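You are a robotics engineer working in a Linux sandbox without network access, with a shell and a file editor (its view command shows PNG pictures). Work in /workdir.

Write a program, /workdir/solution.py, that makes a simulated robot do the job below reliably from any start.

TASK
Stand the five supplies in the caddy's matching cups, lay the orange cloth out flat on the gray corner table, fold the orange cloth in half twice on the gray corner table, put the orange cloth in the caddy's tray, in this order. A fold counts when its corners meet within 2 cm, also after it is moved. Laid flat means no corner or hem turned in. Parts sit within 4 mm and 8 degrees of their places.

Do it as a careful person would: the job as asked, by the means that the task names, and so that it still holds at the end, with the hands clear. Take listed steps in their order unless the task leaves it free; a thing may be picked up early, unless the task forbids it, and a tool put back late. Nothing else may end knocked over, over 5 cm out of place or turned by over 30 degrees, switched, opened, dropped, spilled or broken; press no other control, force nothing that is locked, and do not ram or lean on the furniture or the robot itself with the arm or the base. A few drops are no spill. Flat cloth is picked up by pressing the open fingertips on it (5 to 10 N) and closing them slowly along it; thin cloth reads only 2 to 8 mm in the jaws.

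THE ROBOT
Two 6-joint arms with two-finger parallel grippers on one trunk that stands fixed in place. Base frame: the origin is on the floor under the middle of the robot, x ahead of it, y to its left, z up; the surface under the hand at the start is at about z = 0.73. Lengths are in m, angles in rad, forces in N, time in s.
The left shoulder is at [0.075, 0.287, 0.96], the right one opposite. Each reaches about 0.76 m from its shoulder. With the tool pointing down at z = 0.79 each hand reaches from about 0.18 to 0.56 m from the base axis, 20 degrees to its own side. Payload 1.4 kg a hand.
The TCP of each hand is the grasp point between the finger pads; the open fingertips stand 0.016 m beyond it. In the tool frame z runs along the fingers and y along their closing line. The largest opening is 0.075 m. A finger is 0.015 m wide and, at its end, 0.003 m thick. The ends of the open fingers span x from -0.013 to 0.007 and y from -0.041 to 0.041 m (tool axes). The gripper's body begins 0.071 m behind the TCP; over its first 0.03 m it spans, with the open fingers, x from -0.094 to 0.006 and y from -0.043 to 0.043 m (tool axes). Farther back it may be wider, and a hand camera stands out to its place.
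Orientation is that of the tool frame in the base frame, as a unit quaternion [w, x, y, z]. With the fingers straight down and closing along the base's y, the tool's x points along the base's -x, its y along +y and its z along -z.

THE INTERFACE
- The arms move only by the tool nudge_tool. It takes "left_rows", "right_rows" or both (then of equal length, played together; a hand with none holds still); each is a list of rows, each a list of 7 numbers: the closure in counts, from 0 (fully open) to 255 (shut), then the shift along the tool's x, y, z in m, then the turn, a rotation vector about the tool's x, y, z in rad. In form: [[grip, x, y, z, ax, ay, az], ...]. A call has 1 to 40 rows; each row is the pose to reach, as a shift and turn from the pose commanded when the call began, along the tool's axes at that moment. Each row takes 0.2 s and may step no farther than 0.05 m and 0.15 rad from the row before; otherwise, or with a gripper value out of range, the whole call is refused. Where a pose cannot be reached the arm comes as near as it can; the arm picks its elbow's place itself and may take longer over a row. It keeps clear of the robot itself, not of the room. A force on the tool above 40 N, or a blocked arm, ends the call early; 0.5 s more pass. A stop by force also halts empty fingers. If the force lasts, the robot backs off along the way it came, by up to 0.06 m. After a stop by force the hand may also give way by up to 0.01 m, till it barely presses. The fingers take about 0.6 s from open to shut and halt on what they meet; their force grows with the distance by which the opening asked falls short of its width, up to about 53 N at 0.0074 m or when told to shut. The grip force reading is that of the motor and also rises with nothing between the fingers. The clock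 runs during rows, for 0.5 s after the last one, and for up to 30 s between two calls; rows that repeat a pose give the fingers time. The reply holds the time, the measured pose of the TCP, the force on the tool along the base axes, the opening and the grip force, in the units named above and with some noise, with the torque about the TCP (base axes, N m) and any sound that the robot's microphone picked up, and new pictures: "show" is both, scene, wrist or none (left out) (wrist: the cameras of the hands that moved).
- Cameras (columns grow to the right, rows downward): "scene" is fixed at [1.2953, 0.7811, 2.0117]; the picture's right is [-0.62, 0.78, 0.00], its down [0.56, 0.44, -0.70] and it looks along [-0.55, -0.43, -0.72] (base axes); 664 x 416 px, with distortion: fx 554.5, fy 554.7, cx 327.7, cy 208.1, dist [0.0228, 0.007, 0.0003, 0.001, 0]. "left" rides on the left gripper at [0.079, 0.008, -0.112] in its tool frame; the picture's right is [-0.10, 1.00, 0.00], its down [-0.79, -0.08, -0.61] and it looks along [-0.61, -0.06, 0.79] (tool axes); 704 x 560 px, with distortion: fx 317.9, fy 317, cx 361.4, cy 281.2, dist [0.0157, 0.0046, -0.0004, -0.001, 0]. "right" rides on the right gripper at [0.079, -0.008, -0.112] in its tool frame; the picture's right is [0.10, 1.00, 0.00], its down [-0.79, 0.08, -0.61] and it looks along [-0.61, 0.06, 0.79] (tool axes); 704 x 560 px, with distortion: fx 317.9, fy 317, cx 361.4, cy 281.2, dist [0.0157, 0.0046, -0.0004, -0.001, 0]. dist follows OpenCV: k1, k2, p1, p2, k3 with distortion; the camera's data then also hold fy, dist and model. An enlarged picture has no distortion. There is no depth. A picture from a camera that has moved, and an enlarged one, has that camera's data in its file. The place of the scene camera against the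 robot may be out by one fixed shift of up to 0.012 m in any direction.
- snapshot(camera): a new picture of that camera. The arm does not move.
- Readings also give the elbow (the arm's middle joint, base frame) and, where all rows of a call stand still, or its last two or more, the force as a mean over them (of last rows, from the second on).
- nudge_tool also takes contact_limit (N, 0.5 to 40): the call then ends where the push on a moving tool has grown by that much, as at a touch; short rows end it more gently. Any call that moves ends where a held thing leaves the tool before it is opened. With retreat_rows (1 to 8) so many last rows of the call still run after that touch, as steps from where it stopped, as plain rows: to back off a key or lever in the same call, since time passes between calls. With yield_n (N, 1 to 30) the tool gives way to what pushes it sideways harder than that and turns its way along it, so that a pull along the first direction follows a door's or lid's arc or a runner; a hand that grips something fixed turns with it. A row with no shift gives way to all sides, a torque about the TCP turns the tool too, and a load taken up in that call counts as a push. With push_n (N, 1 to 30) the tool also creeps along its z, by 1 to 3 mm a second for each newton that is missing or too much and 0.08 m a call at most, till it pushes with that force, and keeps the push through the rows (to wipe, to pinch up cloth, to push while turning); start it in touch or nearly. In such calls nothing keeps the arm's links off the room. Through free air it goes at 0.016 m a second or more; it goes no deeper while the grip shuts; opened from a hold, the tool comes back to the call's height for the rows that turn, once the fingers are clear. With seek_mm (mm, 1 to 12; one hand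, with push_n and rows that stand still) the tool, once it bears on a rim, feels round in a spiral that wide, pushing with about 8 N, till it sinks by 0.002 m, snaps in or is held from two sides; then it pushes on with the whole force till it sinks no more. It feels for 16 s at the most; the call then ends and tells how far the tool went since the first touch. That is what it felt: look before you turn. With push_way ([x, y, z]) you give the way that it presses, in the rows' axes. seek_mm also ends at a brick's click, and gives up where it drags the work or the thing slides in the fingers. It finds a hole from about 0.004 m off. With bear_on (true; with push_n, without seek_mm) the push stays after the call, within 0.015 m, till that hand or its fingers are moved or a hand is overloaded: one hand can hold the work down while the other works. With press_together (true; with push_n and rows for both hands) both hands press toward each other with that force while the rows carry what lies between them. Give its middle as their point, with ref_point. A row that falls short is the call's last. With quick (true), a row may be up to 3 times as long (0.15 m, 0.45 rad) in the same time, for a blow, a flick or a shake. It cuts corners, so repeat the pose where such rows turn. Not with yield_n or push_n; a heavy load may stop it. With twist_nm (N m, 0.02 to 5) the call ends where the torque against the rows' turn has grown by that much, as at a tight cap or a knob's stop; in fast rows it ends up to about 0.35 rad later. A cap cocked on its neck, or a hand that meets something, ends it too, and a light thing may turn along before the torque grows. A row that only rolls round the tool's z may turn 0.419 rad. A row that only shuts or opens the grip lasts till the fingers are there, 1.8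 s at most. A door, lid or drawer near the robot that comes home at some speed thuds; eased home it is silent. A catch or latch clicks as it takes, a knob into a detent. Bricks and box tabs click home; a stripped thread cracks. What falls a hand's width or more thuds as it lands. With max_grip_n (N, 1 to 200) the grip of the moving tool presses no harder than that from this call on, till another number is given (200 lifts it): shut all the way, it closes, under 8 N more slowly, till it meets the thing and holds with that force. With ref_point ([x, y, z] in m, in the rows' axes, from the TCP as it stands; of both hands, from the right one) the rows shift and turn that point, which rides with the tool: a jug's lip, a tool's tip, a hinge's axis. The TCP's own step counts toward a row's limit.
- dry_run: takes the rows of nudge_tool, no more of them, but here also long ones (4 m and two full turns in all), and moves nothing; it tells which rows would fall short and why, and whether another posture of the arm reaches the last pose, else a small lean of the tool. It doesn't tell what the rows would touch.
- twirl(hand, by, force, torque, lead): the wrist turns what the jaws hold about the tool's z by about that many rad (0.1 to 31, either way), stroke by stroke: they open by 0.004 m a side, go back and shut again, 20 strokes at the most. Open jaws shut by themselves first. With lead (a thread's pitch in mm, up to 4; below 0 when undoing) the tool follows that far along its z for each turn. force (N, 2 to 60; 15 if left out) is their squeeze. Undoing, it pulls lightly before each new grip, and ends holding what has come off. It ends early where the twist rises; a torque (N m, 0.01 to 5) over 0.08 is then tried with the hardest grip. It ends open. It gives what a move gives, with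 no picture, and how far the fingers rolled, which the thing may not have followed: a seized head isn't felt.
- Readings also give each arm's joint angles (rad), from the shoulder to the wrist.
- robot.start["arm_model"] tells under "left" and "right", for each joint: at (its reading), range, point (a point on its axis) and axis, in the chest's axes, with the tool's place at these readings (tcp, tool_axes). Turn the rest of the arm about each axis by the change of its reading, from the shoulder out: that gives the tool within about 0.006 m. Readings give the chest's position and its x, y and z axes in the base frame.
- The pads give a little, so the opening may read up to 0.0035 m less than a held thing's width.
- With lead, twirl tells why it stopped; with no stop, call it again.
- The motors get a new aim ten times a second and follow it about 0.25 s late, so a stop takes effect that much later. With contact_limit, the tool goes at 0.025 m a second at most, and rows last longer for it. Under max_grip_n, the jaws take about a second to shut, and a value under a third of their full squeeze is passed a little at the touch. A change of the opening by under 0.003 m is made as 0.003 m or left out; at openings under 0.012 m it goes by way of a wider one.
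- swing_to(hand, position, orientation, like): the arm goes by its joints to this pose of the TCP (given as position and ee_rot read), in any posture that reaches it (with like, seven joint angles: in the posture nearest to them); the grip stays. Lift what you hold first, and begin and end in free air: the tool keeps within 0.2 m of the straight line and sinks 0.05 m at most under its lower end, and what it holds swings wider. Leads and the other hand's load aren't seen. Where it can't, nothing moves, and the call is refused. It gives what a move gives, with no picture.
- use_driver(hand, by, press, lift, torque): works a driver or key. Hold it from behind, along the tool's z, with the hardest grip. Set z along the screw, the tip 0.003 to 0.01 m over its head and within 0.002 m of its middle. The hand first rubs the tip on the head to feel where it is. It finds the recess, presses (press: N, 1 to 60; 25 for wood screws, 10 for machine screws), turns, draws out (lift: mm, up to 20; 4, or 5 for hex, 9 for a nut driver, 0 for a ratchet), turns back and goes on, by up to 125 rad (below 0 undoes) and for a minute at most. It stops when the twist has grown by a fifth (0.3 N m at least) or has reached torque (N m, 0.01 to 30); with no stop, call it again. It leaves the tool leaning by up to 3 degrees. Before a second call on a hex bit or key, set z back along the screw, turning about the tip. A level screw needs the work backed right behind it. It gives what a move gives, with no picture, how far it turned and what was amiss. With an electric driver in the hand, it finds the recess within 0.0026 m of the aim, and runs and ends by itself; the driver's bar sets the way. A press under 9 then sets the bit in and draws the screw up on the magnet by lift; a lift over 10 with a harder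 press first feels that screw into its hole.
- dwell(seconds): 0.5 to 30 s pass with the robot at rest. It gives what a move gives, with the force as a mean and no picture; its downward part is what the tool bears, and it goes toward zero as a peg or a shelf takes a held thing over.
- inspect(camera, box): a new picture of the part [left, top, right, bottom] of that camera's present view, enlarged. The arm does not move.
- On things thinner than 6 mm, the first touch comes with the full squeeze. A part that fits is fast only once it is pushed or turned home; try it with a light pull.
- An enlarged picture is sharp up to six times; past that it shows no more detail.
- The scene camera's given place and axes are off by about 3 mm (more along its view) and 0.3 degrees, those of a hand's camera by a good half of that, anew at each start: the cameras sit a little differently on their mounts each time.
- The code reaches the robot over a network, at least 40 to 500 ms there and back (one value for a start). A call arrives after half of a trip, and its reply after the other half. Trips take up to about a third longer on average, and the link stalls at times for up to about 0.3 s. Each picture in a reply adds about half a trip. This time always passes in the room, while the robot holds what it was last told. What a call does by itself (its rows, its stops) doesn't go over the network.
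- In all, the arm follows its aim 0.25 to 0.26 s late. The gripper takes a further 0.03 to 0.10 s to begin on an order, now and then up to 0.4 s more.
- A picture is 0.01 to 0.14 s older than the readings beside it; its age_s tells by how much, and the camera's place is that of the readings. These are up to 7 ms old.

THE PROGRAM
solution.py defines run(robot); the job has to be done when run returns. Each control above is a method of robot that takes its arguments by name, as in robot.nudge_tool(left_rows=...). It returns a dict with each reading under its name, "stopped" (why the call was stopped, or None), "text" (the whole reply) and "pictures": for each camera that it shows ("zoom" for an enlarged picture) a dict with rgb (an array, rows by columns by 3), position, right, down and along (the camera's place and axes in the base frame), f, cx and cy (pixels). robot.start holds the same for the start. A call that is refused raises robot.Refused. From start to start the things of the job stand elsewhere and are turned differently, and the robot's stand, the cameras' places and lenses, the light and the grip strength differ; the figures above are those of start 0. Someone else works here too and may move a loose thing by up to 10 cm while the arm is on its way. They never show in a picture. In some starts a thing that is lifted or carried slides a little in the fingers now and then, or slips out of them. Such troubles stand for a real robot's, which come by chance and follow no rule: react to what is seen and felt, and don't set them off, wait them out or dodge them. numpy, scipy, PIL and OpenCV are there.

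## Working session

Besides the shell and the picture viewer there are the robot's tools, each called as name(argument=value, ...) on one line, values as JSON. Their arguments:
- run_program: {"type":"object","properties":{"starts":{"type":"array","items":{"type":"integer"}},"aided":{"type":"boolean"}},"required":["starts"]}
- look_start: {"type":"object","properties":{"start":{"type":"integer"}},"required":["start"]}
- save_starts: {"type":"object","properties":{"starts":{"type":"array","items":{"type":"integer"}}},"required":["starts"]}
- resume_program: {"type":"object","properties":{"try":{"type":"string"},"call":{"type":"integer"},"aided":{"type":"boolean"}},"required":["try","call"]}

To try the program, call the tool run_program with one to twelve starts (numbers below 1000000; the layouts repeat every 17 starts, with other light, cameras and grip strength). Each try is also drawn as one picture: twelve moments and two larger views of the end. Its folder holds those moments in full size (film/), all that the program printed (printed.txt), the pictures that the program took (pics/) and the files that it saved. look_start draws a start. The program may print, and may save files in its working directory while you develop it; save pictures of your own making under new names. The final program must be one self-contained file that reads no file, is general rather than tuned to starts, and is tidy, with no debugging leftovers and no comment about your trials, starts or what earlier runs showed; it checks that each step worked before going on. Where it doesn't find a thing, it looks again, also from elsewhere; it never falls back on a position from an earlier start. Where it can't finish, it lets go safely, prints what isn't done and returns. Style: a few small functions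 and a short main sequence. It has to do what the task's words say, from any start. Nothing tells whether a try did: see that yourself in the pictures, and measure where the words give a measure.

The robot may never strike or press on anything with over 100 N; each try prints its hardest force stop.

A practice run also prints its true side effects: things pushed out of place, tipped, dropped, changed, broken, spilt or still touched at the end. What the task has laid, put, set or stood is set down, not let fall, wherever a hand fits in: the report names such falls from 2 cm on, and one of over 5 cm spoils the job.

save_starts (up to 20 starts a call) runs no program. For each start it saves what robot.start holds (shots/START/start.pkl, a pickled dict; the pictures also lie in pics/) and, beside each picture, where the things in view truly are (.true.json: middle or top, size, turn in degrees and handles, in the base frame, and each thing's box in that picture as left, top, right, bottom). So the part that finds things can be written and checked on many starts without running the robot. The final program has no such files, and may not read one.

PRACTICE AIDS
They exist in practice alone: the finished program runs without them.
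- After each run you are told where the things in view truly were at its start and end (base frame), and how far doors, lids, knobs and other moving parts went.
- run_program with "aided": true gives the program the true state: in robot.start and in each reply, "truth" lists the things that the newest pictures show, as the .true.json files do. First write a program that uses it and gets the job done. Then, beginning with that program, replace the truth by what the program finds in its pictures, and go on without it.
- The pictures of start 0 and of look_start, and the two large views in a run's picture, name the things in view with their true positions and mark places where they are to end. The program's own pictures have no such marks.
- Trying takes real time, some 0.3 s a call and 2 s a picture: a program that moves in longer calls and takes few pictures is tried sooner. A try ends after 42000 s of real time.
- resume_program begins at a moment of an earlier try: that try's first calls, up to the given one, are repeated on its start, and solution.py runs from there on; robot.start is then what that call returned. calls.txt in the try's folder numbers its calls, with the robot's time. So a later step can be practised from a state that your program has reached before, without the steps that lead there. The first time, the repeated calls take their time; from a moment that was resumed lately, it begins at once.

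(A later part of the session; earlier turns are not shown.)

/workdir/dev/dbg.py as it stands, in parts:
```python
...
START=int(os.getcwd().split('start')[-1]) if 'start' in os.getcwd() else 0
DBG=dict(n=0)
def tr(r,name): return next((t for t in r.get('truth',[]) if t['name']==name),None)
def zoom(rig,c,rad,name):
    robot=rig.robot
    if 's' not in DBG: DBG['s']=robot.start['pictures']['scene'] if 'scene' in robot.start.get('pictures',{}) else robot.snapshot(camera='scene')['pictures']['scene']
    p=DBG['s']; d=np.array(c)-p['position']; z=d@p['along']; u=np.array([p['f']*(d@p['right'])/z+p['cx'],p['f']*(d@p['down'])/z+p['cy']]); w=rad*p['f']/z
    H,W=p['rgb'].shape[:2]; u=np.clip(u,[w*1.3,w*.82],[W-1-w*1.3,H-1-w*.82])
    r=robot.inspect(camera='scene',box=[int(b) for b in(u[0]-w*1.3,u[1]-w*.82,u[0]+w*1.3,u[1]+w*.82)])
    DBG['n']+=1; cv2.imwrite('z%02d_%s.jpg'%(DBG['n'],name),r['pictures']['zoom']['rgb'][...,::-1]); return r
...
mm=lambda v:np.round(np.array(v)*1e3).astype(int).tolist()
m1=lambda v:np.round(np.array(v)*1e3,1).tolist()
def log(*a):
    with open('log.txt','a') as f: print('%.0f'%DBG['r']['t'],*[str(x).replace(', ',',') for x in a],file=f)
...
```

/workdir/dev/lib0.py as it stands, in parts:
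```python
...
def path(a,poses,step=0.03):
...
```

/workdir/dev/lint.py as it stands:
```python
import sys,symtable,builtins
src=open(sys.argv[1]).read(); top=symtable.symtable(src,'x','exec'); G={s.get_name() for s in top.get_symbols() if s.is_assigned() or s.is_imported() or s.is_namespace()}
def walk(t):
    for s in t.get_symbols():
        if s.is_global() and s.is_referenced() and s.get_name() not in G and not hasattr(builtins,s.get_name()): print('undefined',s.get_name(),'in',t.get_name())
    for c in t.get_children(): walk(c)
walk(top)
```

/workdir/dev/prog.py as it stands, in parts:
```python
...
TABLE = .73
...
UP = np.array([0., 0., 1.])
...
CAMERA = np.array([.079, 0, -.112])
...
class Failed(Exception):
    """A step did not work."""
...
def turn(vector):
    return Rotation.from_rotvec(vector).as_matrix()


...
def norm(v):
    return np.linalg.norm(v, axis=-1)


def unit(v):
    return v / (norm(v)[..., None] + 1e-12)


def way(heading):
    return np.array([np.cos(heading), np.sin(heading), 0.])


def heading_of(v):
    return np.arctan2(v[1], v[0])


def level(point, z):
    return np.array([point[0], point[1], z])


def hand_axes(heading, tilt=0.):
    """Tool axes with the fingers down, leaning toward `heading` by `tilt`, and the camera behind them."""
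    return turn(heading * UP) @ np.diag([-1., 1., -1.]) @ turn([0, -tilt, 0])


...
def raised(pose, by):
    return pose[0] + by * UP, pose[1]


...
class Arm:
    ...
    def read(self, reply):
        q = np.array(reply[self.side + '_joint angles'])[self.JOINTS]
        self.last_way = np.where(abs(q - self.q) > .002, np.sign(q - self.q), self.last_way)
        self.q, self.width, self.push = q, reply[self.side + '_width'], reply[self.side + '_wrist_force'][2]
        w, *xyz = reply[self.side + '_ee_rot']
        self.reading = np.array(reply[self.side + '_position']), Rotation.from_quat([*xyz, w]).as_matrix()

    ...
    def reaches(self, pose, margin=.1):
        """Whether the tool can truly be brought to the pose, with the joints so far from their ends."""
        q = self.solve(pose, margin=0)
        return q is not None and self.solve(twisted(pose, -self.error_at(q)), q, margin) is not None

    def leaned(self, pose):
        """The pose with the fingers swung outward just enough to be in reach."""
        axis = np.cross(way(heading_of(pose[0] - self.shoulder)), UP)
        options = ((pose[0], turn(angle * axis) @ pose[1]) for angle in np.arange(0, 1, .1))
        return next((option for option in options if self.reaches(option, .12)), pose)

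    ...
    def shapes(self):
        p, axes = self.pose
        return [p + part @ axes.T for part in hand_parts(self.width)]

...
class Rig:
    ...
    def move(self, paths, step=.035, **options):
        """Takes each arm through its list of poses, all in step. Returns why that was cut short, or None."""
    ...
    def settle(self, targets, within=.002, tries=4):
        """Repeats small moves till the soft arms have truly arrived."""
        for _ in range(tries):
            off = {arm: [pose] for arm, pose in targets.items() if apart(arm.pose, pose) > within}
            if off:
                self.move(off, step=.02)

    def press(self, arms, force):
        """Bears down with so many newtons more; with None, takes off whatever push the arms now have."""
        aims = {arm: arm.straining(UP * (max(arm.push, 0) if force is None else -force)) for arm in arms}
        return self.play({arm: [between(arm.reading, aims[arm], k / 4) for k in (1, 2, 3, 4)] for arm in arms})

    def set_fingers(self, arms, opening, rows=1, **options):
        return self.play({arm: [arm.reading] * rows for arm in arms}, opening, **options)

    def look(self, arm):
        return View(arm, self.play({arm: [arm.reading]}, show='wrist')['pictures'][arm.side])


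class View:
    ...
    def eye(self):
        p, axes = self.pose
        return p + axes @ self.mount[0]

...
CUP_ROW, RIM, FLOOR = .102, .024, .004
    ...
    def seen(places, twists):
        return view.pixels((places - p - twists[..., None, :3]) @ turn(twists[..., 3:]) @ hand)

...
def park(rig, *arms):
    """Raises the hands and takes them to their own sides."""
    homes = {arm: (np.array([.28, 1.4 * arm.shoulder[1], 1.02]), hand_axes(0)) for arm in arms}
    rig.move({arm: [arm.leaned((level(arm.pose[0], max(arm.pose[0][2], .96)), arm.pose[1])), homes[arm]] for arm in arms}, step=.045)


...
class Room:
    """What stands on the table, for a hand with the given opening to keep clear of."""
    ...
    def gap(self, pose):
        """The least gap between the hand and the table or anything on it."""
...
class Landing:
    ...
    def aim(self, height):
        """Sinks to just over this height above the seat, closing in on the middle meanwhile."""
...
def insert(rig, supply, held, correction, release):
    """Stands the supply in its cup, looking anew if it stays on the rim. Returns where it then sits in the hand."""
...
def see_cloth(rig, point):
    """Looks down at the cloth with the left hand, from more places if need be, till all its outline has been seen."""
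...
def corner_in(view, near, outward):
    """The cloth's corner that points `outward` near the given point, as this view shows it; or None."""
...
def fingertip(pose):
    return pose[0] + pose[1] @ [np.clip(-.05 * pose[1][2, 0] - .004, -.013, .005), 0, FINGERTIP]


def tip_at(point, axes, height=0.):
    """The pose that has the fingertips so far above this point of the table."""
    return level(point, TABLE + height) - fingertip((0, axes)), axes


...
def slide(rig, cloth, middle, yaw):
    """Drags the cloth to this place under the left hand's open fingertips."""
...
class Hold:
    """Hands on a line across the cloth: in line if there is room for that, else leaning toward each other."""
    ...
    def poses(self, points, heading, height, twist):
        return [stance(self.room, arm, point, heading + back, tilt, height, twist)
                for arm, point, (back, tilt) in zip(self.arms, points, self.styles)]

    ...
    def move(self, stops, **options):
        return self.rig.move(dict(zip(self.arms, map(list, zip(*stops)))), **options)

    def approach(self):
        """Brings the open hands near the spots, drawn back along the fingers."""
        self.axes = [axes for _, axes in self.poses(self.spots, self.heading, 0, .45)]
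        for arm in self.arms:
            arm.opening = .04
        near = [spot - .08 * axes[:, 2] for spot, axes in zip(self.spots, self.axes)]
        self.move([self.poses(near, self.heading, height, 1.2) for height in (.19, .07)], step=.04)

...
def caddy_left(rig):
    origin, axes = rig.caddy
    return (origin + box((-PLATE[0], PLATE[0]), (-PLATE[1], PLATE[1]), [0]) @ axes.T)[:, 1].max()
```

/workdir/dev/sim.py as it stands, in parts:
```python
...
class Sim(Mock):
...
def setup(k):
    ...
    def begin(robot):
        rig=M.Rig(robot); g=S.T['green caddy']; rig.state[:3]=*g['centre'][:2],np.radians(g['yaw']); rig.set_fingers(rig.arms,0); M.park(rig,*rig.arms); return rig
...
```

View /workdir/dev/s1.png

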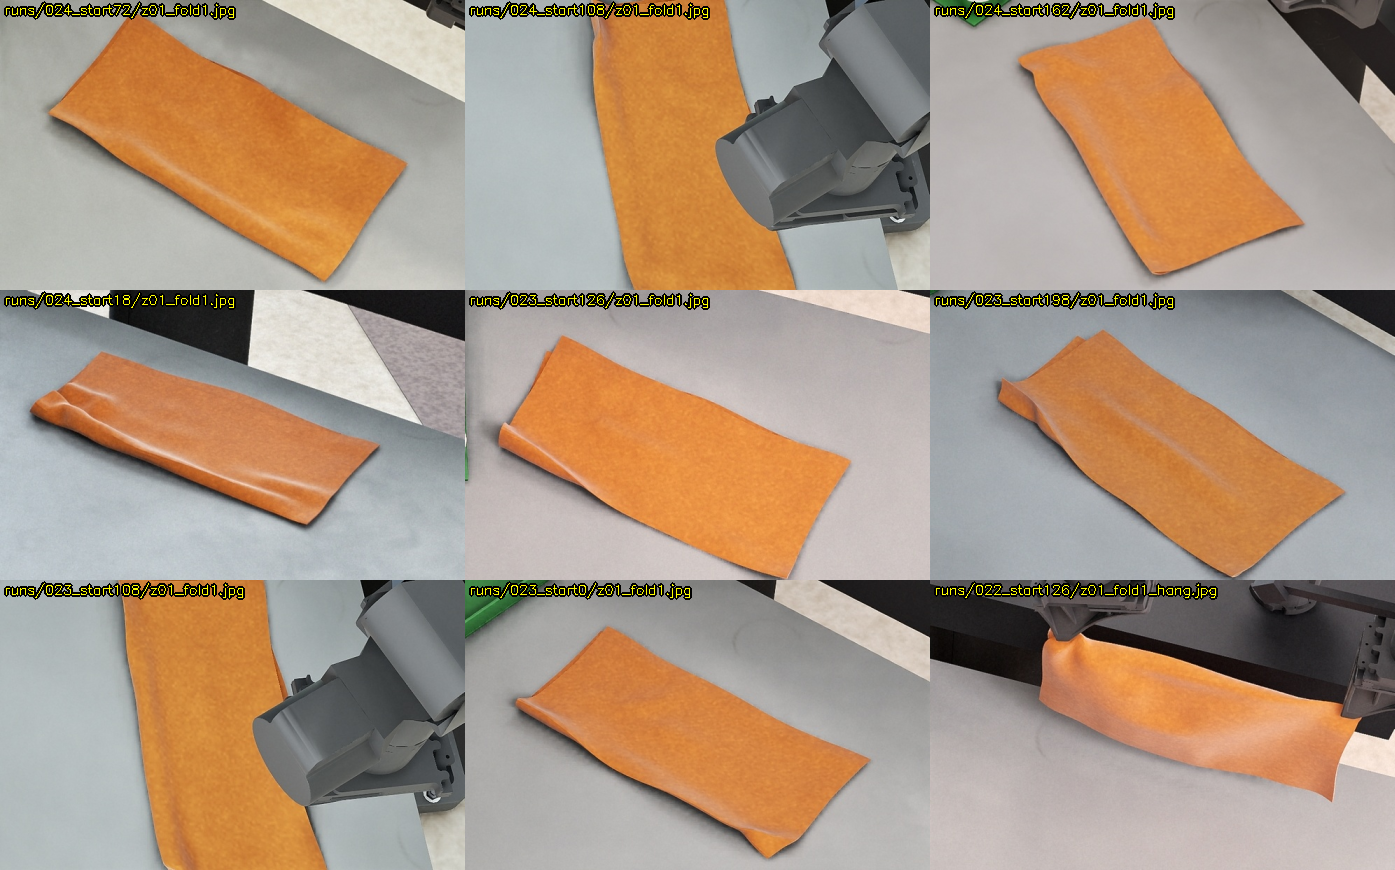

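```bash
cd /workdir; cat > dev/base18.py <<'E'
def show_cloth(rig,cloth,name): log(name,'sides',mm(cloth.sides),'mid',mm(cloth.middle[:2]),'yaw %.0f'%np.degrees(cloth.yaw))
_mv=Hold.move
def _m(self,stops,**k):
    st=_mv(self,stops,**k)
    if st: log('MOVE',st[:70])
    return st
Hold.move=_m
def place_cloth(rig,cloth,goal,yaw,within,name):
    for _ in range(2):
        if norm((cloth.middle-goal)[:2])<within and abs(cloth.yaw-yaw)<.17: break
        slide(rig,cloth,goal,yaw); cloth=see_cloth(rig,goal)
    return cloth
def corners(rig,name,c,rad=.15):
    t=tr(zoom(rig,c,rad,name),'orange cloth'); DBG['C']=np.array(t['own_corners']) if t else DBG['C']; DBG['top']=t and mm(t['top_z']-TABLE); return DBG['C']
def pairs(rig,name,c):
    C=corners(rig,name,c,.17); log(name,[mm((C[i]-C[j])[:2]) for i,j in((1,2),(0,3))],'top',DBG['top']); return C
def show(rig,name,c,R=np.eye(3)):
    C=corners(rig,name,c,.11); m=C.mean(0); m[2]=TABLE; log(name,'=%d'%(1e3*max(norm(a-b) for a in C for b in C)),[mm((C[i]-m)@R) for i in(0,3,1,2)],'top',DBG['top']); return C
class Grip(Hold):
    stretch=0
    def carrying(s,middle,heading,height):
        half=(s.span/2+s.stretch)*way(heading); return s.poses((middle-half,middle+half),heading,height,1.2)
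    def pinch(s,opening,force,rest=0,lift=.04,aim=None):
        rig=s.rig; above=lambda h:[tip_at(p,ax,h+rest) for p,ax in zip(s.spots,s.axes)]
        for arm,o in zip(s.arms,np.broadcast_to(opening,len(s.arms))): arm.opening=o
        s.move([above(.03),above(.014)],step=.02); rig.settle(dict(zip(s.arms,above(.011))),.0025,4)
        if aim: aim()
        s.move([above(0)],step=.004); note=[]
        for _ in range(4):
            if force: rig.press(s.arms,force)
            note.append([round(a.push) for a in s.arms])
            if not _: note.append([mm(fingertip(a.pose)-level(p,TABLE)) for a,p in zip(s.arms,s.spots)])
            r=rig.set_fingers(s.arms,0,1,max_grip_n=25); note.append(m1([a.width for a in s.arms]))
            if not r['stopped']:
                if force: rig.press(s.arms,-force)
                break
            note.append('STOP')
            for a in s.arms: a.opening=max(a.width-.004,0)
        rig.set_fingers(s.arms,0,2,max_grip_n=200); s.spots=[fingertip(a.pose) for a in s.arms]; s.span=norm((s.spots[0]-s.spots[-1])[:2])
        log(' pinch',*note,m1([a.width for a in s.arms]),'span',mm(s.span))
        s.room=Room(rig,.025); s.move([above(lift)],step=.012)
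    def lay(s,end,heading,onward,run_up,floor,length):
        rig=s.rig; middle,start,hang=np.mean(s.spots,0),end-(length+run_up)*onward,length+.033+8*floor
        stops=[s.carrying(middle,s.heading,h) for h in(hang/2,hang)]+[s.carrying(middle+t*(start-middle),s.heading+t*(heading-s.heading),hang) for t in(.25,.5,.75,1,1)]
        down=[s.carrying(end-t*length*onward,heading,floor+.008+t*(length-.02)) for t in(1,.57,.14,0)]
        s.move(stops,step=.025); s.onward=onward
        s.move(down,step=.015); rig.settle(dict(zip(s.arms,s.carrying(end,heading,floor+.005))),.004,1); s.ends=[fingertip(a.pose) for a in s.arms]
    def let_go(s,over,opening=.025):
        s.rig.set_fingers(s.arms,opening,4); poses=[(a.pose[0]+(over or .003)*s.onward,a.pose[1]) for a in s.arms]
        if over: s.move([[raised(p,.003) for p in poses]],step=.005)
        s.move([[a.leaned(raised(p,up)) for a,p in zip(s.arms,poses)] for up in(.006,.08)],step=.015); park(s.rig,*s.arms)
def drape(rig,cloth,op,end,over):
    C=cloth.corners; ahead=unit(C[1]-C[0]+C[2]-C[3]); v=np.cross(UP,ahead); a=(C[0]+C[1])/2; b=(C[2]+C[3])/2
    h=Grip(rig,(rig.right,rig.left),[a+.012*v,b-.012*v],heading_of(v)); h.stretch=-.0005; h.approach()
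    def offs(inward=0):
        res=[]
        for i,arm in enumerate(h.arms):
            view=rig.look(arm); pair,out=((C[3],C[2]),v) if i else((C[0],C[1]),-v); e=[corner_in(view,c-k*inward*ahead,unit(out+k*ahead)) for c,k in zip(pair,(-1,1))]
            res.append(None if e[0] is None or e[1] is None else (((e[0]+e[1])/2-h.spots[i])@unit(e[1]-e[0]),norm(e[1]-e[0])))
        return res
    for i,d in enumerate(offs()): h.spots[i]=h.spots[i]+((d[0] if d else 0)-(.0015,.0045)[i])*ahead
    T0=corners(rig,'flat',cloth.middle,.2); seen=[]
    h.pinch(op,8,lift=.03,aim=lambda:seen.extend(offs())); seen+=offs(.035); T=corners(rig,'drawn',cloth.middle,.2)
    log(' centre',[d and mm(d) for d in seen],'drawn',mm((T-T0)[[1,2,0,3]]@ahead))
    h.lay(end,np.pi/2,way(0),.04,0,.147); h.let_go(over); pairs(rig,'fold1',end-[.07,0,0]); return h
def turned(rig,cloth,goal,spin):
    slide(rig,cloth,goal,spin); return see_cloth(rig,goal)
def to_strip(rig,x,side,op=.04,over=0):
    for s in rig.supplies: s.done=True
    cloth=see_cloth(rig,[.5,.33]); y0=np.clip(caddy_left(rig)+.085,.09,.155)
    cloth=place_cloth(rig,cloth,np.array([.41,y0+.14,TABLE]),0,.035,'slid'); park(rig,rig.left)
    drape(rig,cloth,op,np.array([.42,y0+.135,TABLE]),over)
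    cloth=see_cloth(rig,[.35,y0+.135]); goal=np.array([x,y0+.077,TABLE]); cloth=turned(rig,cloth,goal,-side*np.pi/2)
    if cloth.sides[0]<.2: raise Failed('not turned')
    cloth=place_cloth(rig,cloth,goal,0,.02,'slid'); park(rig,rig.left); pairs(rig,'strip',goal); return cloth,y0
E
cat > dev/exp18.py <<'E'
D=np.radians
KINDS=dict(t18=(45,.013,.013,.055),t26=(45,.018,.018,.072),side=(0,.014,.017,.046))
def ends(rig,cloth,kinds,tilt,force=8):
    C=cloth.corners; ex=unit(C[1]-C[0]+C[2]-C[3]); ey=np.cross(UP,ex); K=[KINDS[k] for k in kinds]
    at=lambda c,i:c+K[i][1]*ex+(1-2*i)*K[i][2]*ey
    h=Grip(rig,(rig.right,rig.left),[at(C[0],0),at(C[3],1)],heading_of(ey)); h.styles=[((1-2*i)*D(K[i][0])-np.pi/2,tilt) for i in(0,1)]; h.stretch=-.002; h.approach(); note=[]
    for i,(arm,c) in enumerate(zip(h.arms,(C[0],C[3]))):
        e=corner_in(rig.look(arm),c,-unit(ex+(1-2*i)*ey)); note.append(e is not None and mm((e-c)[:2]))
        if e is not None: h.spots[i]=at(e,i)
    log(' seen',*note); h.pinch([k[3] for k in K],force,0,.03); h.K=K; return h
def easy(h,i,point,height,turning):
    arm=h.arms[i]
    for less in np.arange(1,-.01,-.05):
        pose=arm.leaned(tip_at(point,turning(less)@h.axes[i],height)); pose=tip_at(point,pose[1],height); x,_,z=pose[0]+pose[1]@CAMERA
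        if arm.reaches(pose,.08) and h.room.gap(pose)>.004 and (x>.205 or z>.89): return pose,less
    log('no pose',i,mm(point),mm(height)); raise Failed('flip')
def flip(rig,h,hem,style,release):
    A,B=((0,3),(1,2)) if hem==0 else((1,2),(0,3))
    C=corners(rig,'up',h.spots[hem],.12); f=fingertip(h.arms[hem].pose); order=np.argsort(C[:,0]); A,B=sorted(order[:2]),sorted(order[2:]); log('up',[mm(C[i]-f) for i in A],m1([a.width for a in h.arms])); [rig.look(a) for a in h.arms]
    def rot(i,t):
        kind,angle=style[i]; return (lambda less:turn(t*less*D(angle)*(np.array([0,1.,0]) if kind=='y' else (1-2*i)*UP)))
    half=(h.span/2-.002)*way(np.pi/2); mid=np.mean(h.spots,0); got=[]
    def at(m,z,t):
        r=[easy(h,i,m+(2*i-1)*half,z,rot(i,t)) for i in(0,1)]; got[:]=[round(x[1],2) for x in r]; return [x[0] for x in r]
    X=lambda x:np.array([x,mid[1],TABLE])
    h.move([at(X(mid[0]-.01),.08,.1),at(X(.28),.13,.3),at(X(.255),.15,.45),at(X(.255),.15,.45),at(X(.30),.135,.6)],step=.02)
    C=corners(rig,'apex',X(.36),.17); b=C[B].mean(0); log('apex B',mm(b[:2]),mm((C[B[0]]-C[B[1]])[:2])); [rig.look(a) for a in h.arms]
    end=level(b,TABLE)+[-h.K[hem][1],(1-2*hem)*h.K[hem][2],0]-(2*hem-1)*half; z=(.006,.012)[release>0]
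    h.move([at(end-[.095,0,0],.105,.85),at(end-[.045,0,0],.06,1),at(end-[.012,0,0],.025,1)],step=.015); rig.settle(dict(zip(h.arms,at(end,z+.004,1))),.003,3); h.move([at(end,z,1)],step=.005)
    C=corners(rig,'down',b,.1); log('down',got,'tip',mm(fingertip(h.arms[hem].pose)-level(b,TABLE)),'A',[mm(C[i]-b) for i in A],'B',[mm((C[i]-b)[:2]) for i in B]); [rig.look(a) for a in h.arms]
    now=[a.pose for a in h.arms]
    if release:
        rig.set_fingers(h.arms,.013,3); h.move([[a.leaned((p+[release,0,.003],ax)) for a,(p,ax) in zip(h.arms,now)]],step=.005); rig.set_fingers(h.arms,.03,2)
    else: rig.set_fingers(h.arms,.03,4)
    h.move([[a.leaned((a.pose[0]-.03*a.pose[1][:,2]+up*UP,a.pose[1])) for a in h.arms] for up in(0,.06)],step=.015); park(rig,*h.arms)
    C=corners(rig,'left',b,.1); log('left A',[mm(C[i]-b) for i in A],'B',[mm((C[i]-b)[:2]) for i in B]); return end-[.06,0,0]
def run_cloth(robot,k):
    rig=begin(robot); name=['Y','Yr','S','P','Y','Yr','S','P','N','Y','S','P'][k]; t=('t18','t26')[k//4%2]; hem=int(name!='Yr'); op=(.04,.036)[k%2]
    kinds,tilt,style,release=dict(Y=((t,t),.55,(('z',90),('z',90)),0),Yr=((t,t),.55,(('z',90),('z',90)),0),S=((t,'side'),.75,(('y',55),('y',75)),.035),P=((t,t),.75,(('y',60),('y',65)),.035),N=((t,t),.55,(('y',0),('y',0)),.035))[name]; log(name,t,'op',op)
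    cloth,y0=to_strip(rig,.485,2*hem-1,op); h=ends(rig,cloth,kinds,tilt); c=flip(rig,h,hem,style,release); show(rig,'fold2',c)
    cloth=see_cloth(rig,c); show_cloth(rig,cloth,'packet'); goal=np.array([.42,y0+.077,TABLE]); s=1-2*hem
    cloth=turned(rig,cloth,goal+[0,.15,0],s*np.pi/2); y=cloth.yaw; cloth=turned(rig,cloth,goal,s*np.pi/2); log('yaws',round(np.degrees(y)),round(np.degrees(cloth.yaw))); park(rig,rig.left); show(rig,'turned',goal,turn(np.pi*UP))
    h=ends(rig,cloth,('t26','t26'),.55,10); i=1-hem; C=corners(rig,'up4',h.spots[i],.1); log('up4',[mm(C[j]-fingertip(h.arms[i].pose)) for j in(0,3,1,2)]); [rig.look(a) for a in h.arms]
    o,a=rig.caddy; h.lay(o+a@[0,-.035-.05,0],heading_of(-a[:,0]),-a[:,1],0,FLOOR,.135); h.let_go(0,.025); show(rig,'tray',o+a@[0,-.035,0])
def run(robot):
    DBG['cap']=420
    try: run_cloth(robot,START//17)
    except (TimeUp,Failed) as e: print('ended',repr(e))
E
cat > dev/x9.py <<'E'
import sys; sys.path.insert(0,'/workdir/dev')
from sim import *
from scipy.optimize import linprog
from scipy.spatial import ConvexHull
def depth(A,B):
    E=np.r_[ConvexHull(A).equations,ConvexHull(B).equations]; r=linprog([0,0,0,1],A_ub=np.c_[E[:,:3],-np.ones(len(E))],b_ub=-E[:,3],bounds=[(None,None)]*4); return 2*r.x[3]
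for k in map(int,sys.argv[1:]):
    M,S=setup(k); st=M.stance; G=[]; Z=.732
    def s(room,arm,point,heading,tilt,height=0.,twist=.45):
        try: return st(room,arm,point,heading,tilt,height,twist)
        except M.Failed:
            pose=M.tip_at(point,M.hand_axes(heading,tilt),height); c=pose[0]+pose[1]@M.CAMERA
            print('  fail',arm.side,M.mm(point[:2]),'h %.3f head %.0f'%(height,np.degrees(heading)),M.mm(c[[0,2]]),M.mm(room.gap(pose)),arm.reaches(M.raised(pose,.01))); raise
    M.stance=s; mv=M.Hold.move
    def m(h,stops,**kw):
        for stop in stops:
            r=mv(h,[stop],**kw)
            if len(h.arms)==2 and h.span<.2:
                a,b=[x.shapes()[2:] for x in h.arms]; G.append((round(1e3*min(depth(p,q) for p in a for q in b)),round(S.r['t']),[round(np.degrees(M.heading_of(-x.pose[1][:,0]))) for x in h.arms],[round(float(np.arccos(-x.pose[1][2,2])),2) for x in h.arms]))
        return r
    M.Hold.move=m
    def c(rig,name,c,rad=0):
        M.DBG['top']=0; y0,y1=S.poly[:,1].min(),S.poly[:,1].max(); y=y0 if 'Yr' in open('log.txt').read() else y1
        if name=='up': return np.array([[.33,y,Z]]*2+[[.63,y,Z]]*2)
        if name=='apex': S.poly=np.array([[.295,y0,Z],[.45,y0,Z],[.45,y1,Z],[.295,y1,Z]])
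        return np.array([[.45,y,Z]]*4)
    M.corners=c; M.run(S); L=open('log.txt').read().split('\n'); print(k,k%17,L[0],'|',L[-2].split()[1],S.short[:2],min(G),[l.split()[2] for l in L if 'down' in l],[l for l in L if 'no pose' in l])
E
cat dev/prog.py dev/dbg.py dev/sup.py dev/base18.py dev/exp18.py > solution.py; python dev/lint.py solution.py; (python dev/x9.py 0 18 36 54 72 90 > /tmp/a.txt 2>&1 & python dev/x9.py 108 126 144 162 180 198 >/tmp/b.txt 2>&1; wait); cat /tmp/a.txt /tmp/b.txt
```

```text
0 0 3 Y t18 op 0.04 | tray [('left', [0.445, 0.245, 0.962], 129), ('left', [0.438, 0.253, 0.965], 129)] (-23, 189, [45, -45], [0.55, 0.55]) ['[np.float64(1.0),np.float64(0.75)]'] []
18 1 3 Yr t18 op 0.036 | tray [('left', [0.445, 0.242, 0.962], 131), ('left', [0.438, 0.25, 0.965], 131)] (-23, 196, [45, -45], [0.55, 0.55]) ['[np.float64(1.0),np.float64(0.75)]'] []
ended Failed('flip')
36 2 3 S t18 op 0.04 | no [] (10, 107, [45, 0], [0.75, 0.75]) [] ['114 no pose 1 [339,220,730] 80']
54 3 3 P t18 op 0.036 | tray [] (-23, 193, [45, -45], [0.55, 0.55]) ['[np.float64(1.0),np.float64(1.0)]'] []
72 4 3 Y t26 op 0.04 | tray [('left', [0.438, 0.304, 0.962], 128), ('left', [0.428, 0.311, 0.966], 128)] (-23, 103, [45, -45], [0.55, 0.55]) ['[np.float64(0.6),np.float64(0.65)]'] []
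90 5 3 Yr t26 op 0.036 | tray [('left', [0.44, 0.237, 0.962], 130), ('left', [0.433, 0.245, 0.965], 130)] (-23, 105, [45, -45], [0.55, 0.55]) ['[np.float64(1.0),np.float64(0.75)]'] []
108 6 3 S t26 op 0.04 | tray [] (-23, 190, [45, -45], [0.55, 0.55]) ['[np.float64(1.0),np.float64(1.0)]'] []
126 7 3 P t26 op 0.036 | tray [] (-23, 188, [45, -45], [0.55, 0.55]) ['[np.float64(0.9),np.float64(1.0)]'] []
144 8 3 N t18 op 0.04 | tray [] (-23, 189, [45, -45], [0.55, 0.55]) ['[np.float64(1.0),np.float64(1.0)]'] []
162 9 3 Y t18 op 0.036 | tray [('left', [0.444, 0.261, 0.962], 127), ('left', [0.436, 0.269, 0.965], 127)] (-23, 188, [45, -45], [0.55, 0.55]) ['[np.float64(1.0),np.float64(0.7)]'] []
ended Failed('flip')
180 10 3 S t18 op 0.04 | no [] (10, 105, [45, 0], [0.75, 0.75]) [] ['112 no pose 1 [338,220,730] 80']
198 11 3 P t18 op 0.036 | tray [] (-23, 191, [45, -45], [0.55, 0.55]) ['[np.float64(1.0),np.float64(1.0)]'] []
```

```bash
cd /workdir; sed -i "s/,\.55,(('z'/,.75,(('z'/g; s/N=((t,t),.55/N=((t,t),.75/; s/('t26','t26'),.55,10/('t26','t26'),.75,10/; s/at(X(mid\[0\]-.01),.08,.1)/at(X(mid[0]),.08,.2)/; s/got\[:\]=\[round(x\[1\],2)/got[:]=[round(float(x[1]),2)/" dev/exp18.py; sed -i "s/rig.set_fingers(h.arms,.03,4)$/rig.set_fingers(h.arms,.03,4)/; s/for up in(0,.06)\],step=.015); park(rig,\*h.arms)/for up in(0,.06)],step=.015); h.move([[a.leaned((a.pose[0]+[0,.04*k,.08],hand_axes(-k*1.2,.5))) for a,k in zip(h.arms,(-1,1))]],step=.04); park(rig,*h.arms)/" dev/exp18.py;  cat dev/prog.py dev/dbg.py dev/sup.py dev/base18.py dev/exp18.py > solution.py; python dev/lint.py solution.py; (python dev/x9.py 0 18 36 54 72 90 > /tmp/a.txt 2>&1 & python dev/x9.py 108 126 144 162 180 198 >/tmp/b.txt 2>&1; wait); cat /tmp/a.txt /tmp/b.txt
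```

```text
0 0 3 Y t18 op 0.04 | tray [] (-13, 190, [45, -45], [0.75, 0.75]) ['[1.0,0.65]'] []
18 1 3 Yr t18 op 0.036 | tray [] (-13, 197, [45, -46], [0.75, 0.75]) ['[1.0,0.65]'] []
36 2 3 S t18 op 0.04 | tray [] (-12, 195, [45, -45], [0.75, 0.75]) ['[1.0,1.0]'] []
54 3 3 P t18 op 0.036 | tray [] (-13, 194, [45, -45], [0.75, 0.75]) ['[1.0,1.0]'] []
72 4 3 Y t26 op 0.04 | tray [] (-13, 104, [45, -45], [0.75, 0.75]) ['[0.6,0.55]'] []
90 5 3 Yr t26 op 0.036 | tray [] (-13, 106, [45, -45], [0.75, 0.75]) ['[1.0,0.65]'] []
108 6 3 S t26 op 0.04 | tray [] (-13, 193, [45, -45], [0.75, 0.75]) ['[1.0,1.0]'] []
126 7 3 P t26 op 0.036 | tray [] (-12, 102, [45, -45], [0.75, 0.75]) ['[0.9,1.0]'] []
144 8 3 N t18 op 0.04 | tray [] (-13, 190, [45, -45], [0.75, 0.75]) ['[1.0,1.0]'] []
162 9 3 Y t18 op 0.036 | tray [] (-12, 188, [45, -45], [0.75, 0.75]) ['[0.75,0.65]'] []
180 10 3 S t18 op 0.04 | tray [] (-13, 193, [45, -45], [0.75, 0.75]) ['[1.0,1.0]'] []
198 11 3 P t18 op 0.036 | tray [] (-13, 193, [45, -45], [0.75, 0.75]) ['[1.0,1.0]'] []
```

```bash
cd /workdir; python - <<'E'
s=open('dev/exp18.py').read()
s=s.replace("side=(0,.014,.017,.046))","side=(0,.014,.017,.046),loop=(60,.015,.015,.056))")
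s=s.replace("kind,angle=style[i]; return (lambda less:turn(t*less*D(angle)*(np.array([0,1.,0]) if kind=='y' else (1-2*i)*UP)))",
 "kind,angle=style[i]\n        if kind=='y': return lambda less:turn([0,t*less*D(angle),0])\n        return lambda less:turn(t*less*D(angle+45-h.K[i][0])*(1-2*i)*UP)@turn(t*.3*h.axes[i][:,1])")
s=s.replace("log(name,t,'op',op)","log(name,t,'op',op); kinds=[x if i==hem else 'loop' for i,x in enumerate(kinds)]")
s=s.replace("h=ends(rig,cloth,('t26','t26'),.75,10)","h=ends(rig,cloth,('t26','loop')[::2*hem-1],.75,10)")
open('dev/exp18.py','w').write(s)
E
cat dev/prog.py dev/dbg.py dev/sup.py dev/base18.py dev/exp18.py > solution.py; python dev/lint.py solution.py; (python dev/x9.py 0 18 36 54 72 90 > /tmp/a.txt 2>&1 & python dev/x9.py 108 126 144 162 180 198 >/tmp/b.txt 2>&1; wait); cat /tmp/a.txt /tmp/b.txt
```

```text
0 0 3 Y t18 op 0.04 | tray [] (-17, 121, [127, -117], [0.45, 0.45]) ['[1.0,0.8]'] []
18 1 3 Yr t18 op 0.036 | tray [] (-13, 122, [122, -117], [0.5, 0.49]) ['[1.0,0.75]'] []
36 2 3 S t18 op 0.04 | tray [] (1, 195, [45, -60], [0.75, 0.75]) ['[1.0,1.0]'] []
54 3 3 P t18 op 0.036 | tray [] (1, 195, [45, -60], [0.75, 0.75]) ['[1.0,1.0]'] []
72 4 3 Y t26 op 0.04 | tray [] (-2, 123, [110, -108], [0.59, 0.45]) ['[0.6,0.7]'] []
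90 5 3 Yr t26 op 0.036 | tray [] (-17, 122, [135, -116], [0.45, 0.45]) ['[1.0,0.75]'] []
108 6 3 S t26 op 0.04 | tray [] (0, 193, [45, -60], [0.75, 0.75]) ['[0.85,1.0]'] []
126 7 3 P t26 op 0.036 | tray [] (1, 189, [45, -60], [0.75, 0.75]) ['[0.5,1.0]'] []
144 8 3 N t18 op 0.04 | tray [] (1, 190, [45, -60], [0.75, 0.75]) ['[1.0,1.0]'] []
162 9 3 Y t18 op 0.036 | tray [] (-11, 118, [124, -114], [0.5, 0.49]) ['[1.0,0.75]'] []
180 10 3 S t18 op 0.04 | tray [] (1, 193, [45, -60], [0.75, 0.75]) ['[1.0,1.0]'] []
198 11 3 P t18 op 0.036 | tray [] (0, 193, [45, -60], [0.75, 0.75]) ['[1.0,1.0]'] []
```

```bash
cd /workdir; sed -i 's/turn(t\*.3\*h.axes/turn(t*.15*h.axes/' dev/exp18.py; cat dev/prog.py dev/dbg.py dev/sup.py dev/base18.py dev/exp18.py > solution.py; python dev/lint.py solution.py; (python dev/x9.py 0 18 > /tmp/a.txt 2>&1 & python dev/x9.py 90 162 >/tmp/b.txt 2>&1; wait); cat /tmp/a.txt /tmp/b.txt
```

```text
0 0 3 Y t18 op 0.04 | tray [] (0, 189, [45, -60], [0.75, 0.75]) ['[1.0,0.7]'] []
18 1 3 Yr t18 op 0.036 | tray [] (2, 197, [60, -46], [0.75, 0.75]) ['[1.0,0.7]'] []
90 5 3 Yr t26 op 0.036 | tray [] (1, 106, [45, -60], [0.75, 0.75]) ['[1.0,0.7]'] []
162 9 3 Y t18 op 0.036 | tray [] (1, 188, [45, -60], [0.75, 0.75]) ['[1.0,0.7]'] []
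```

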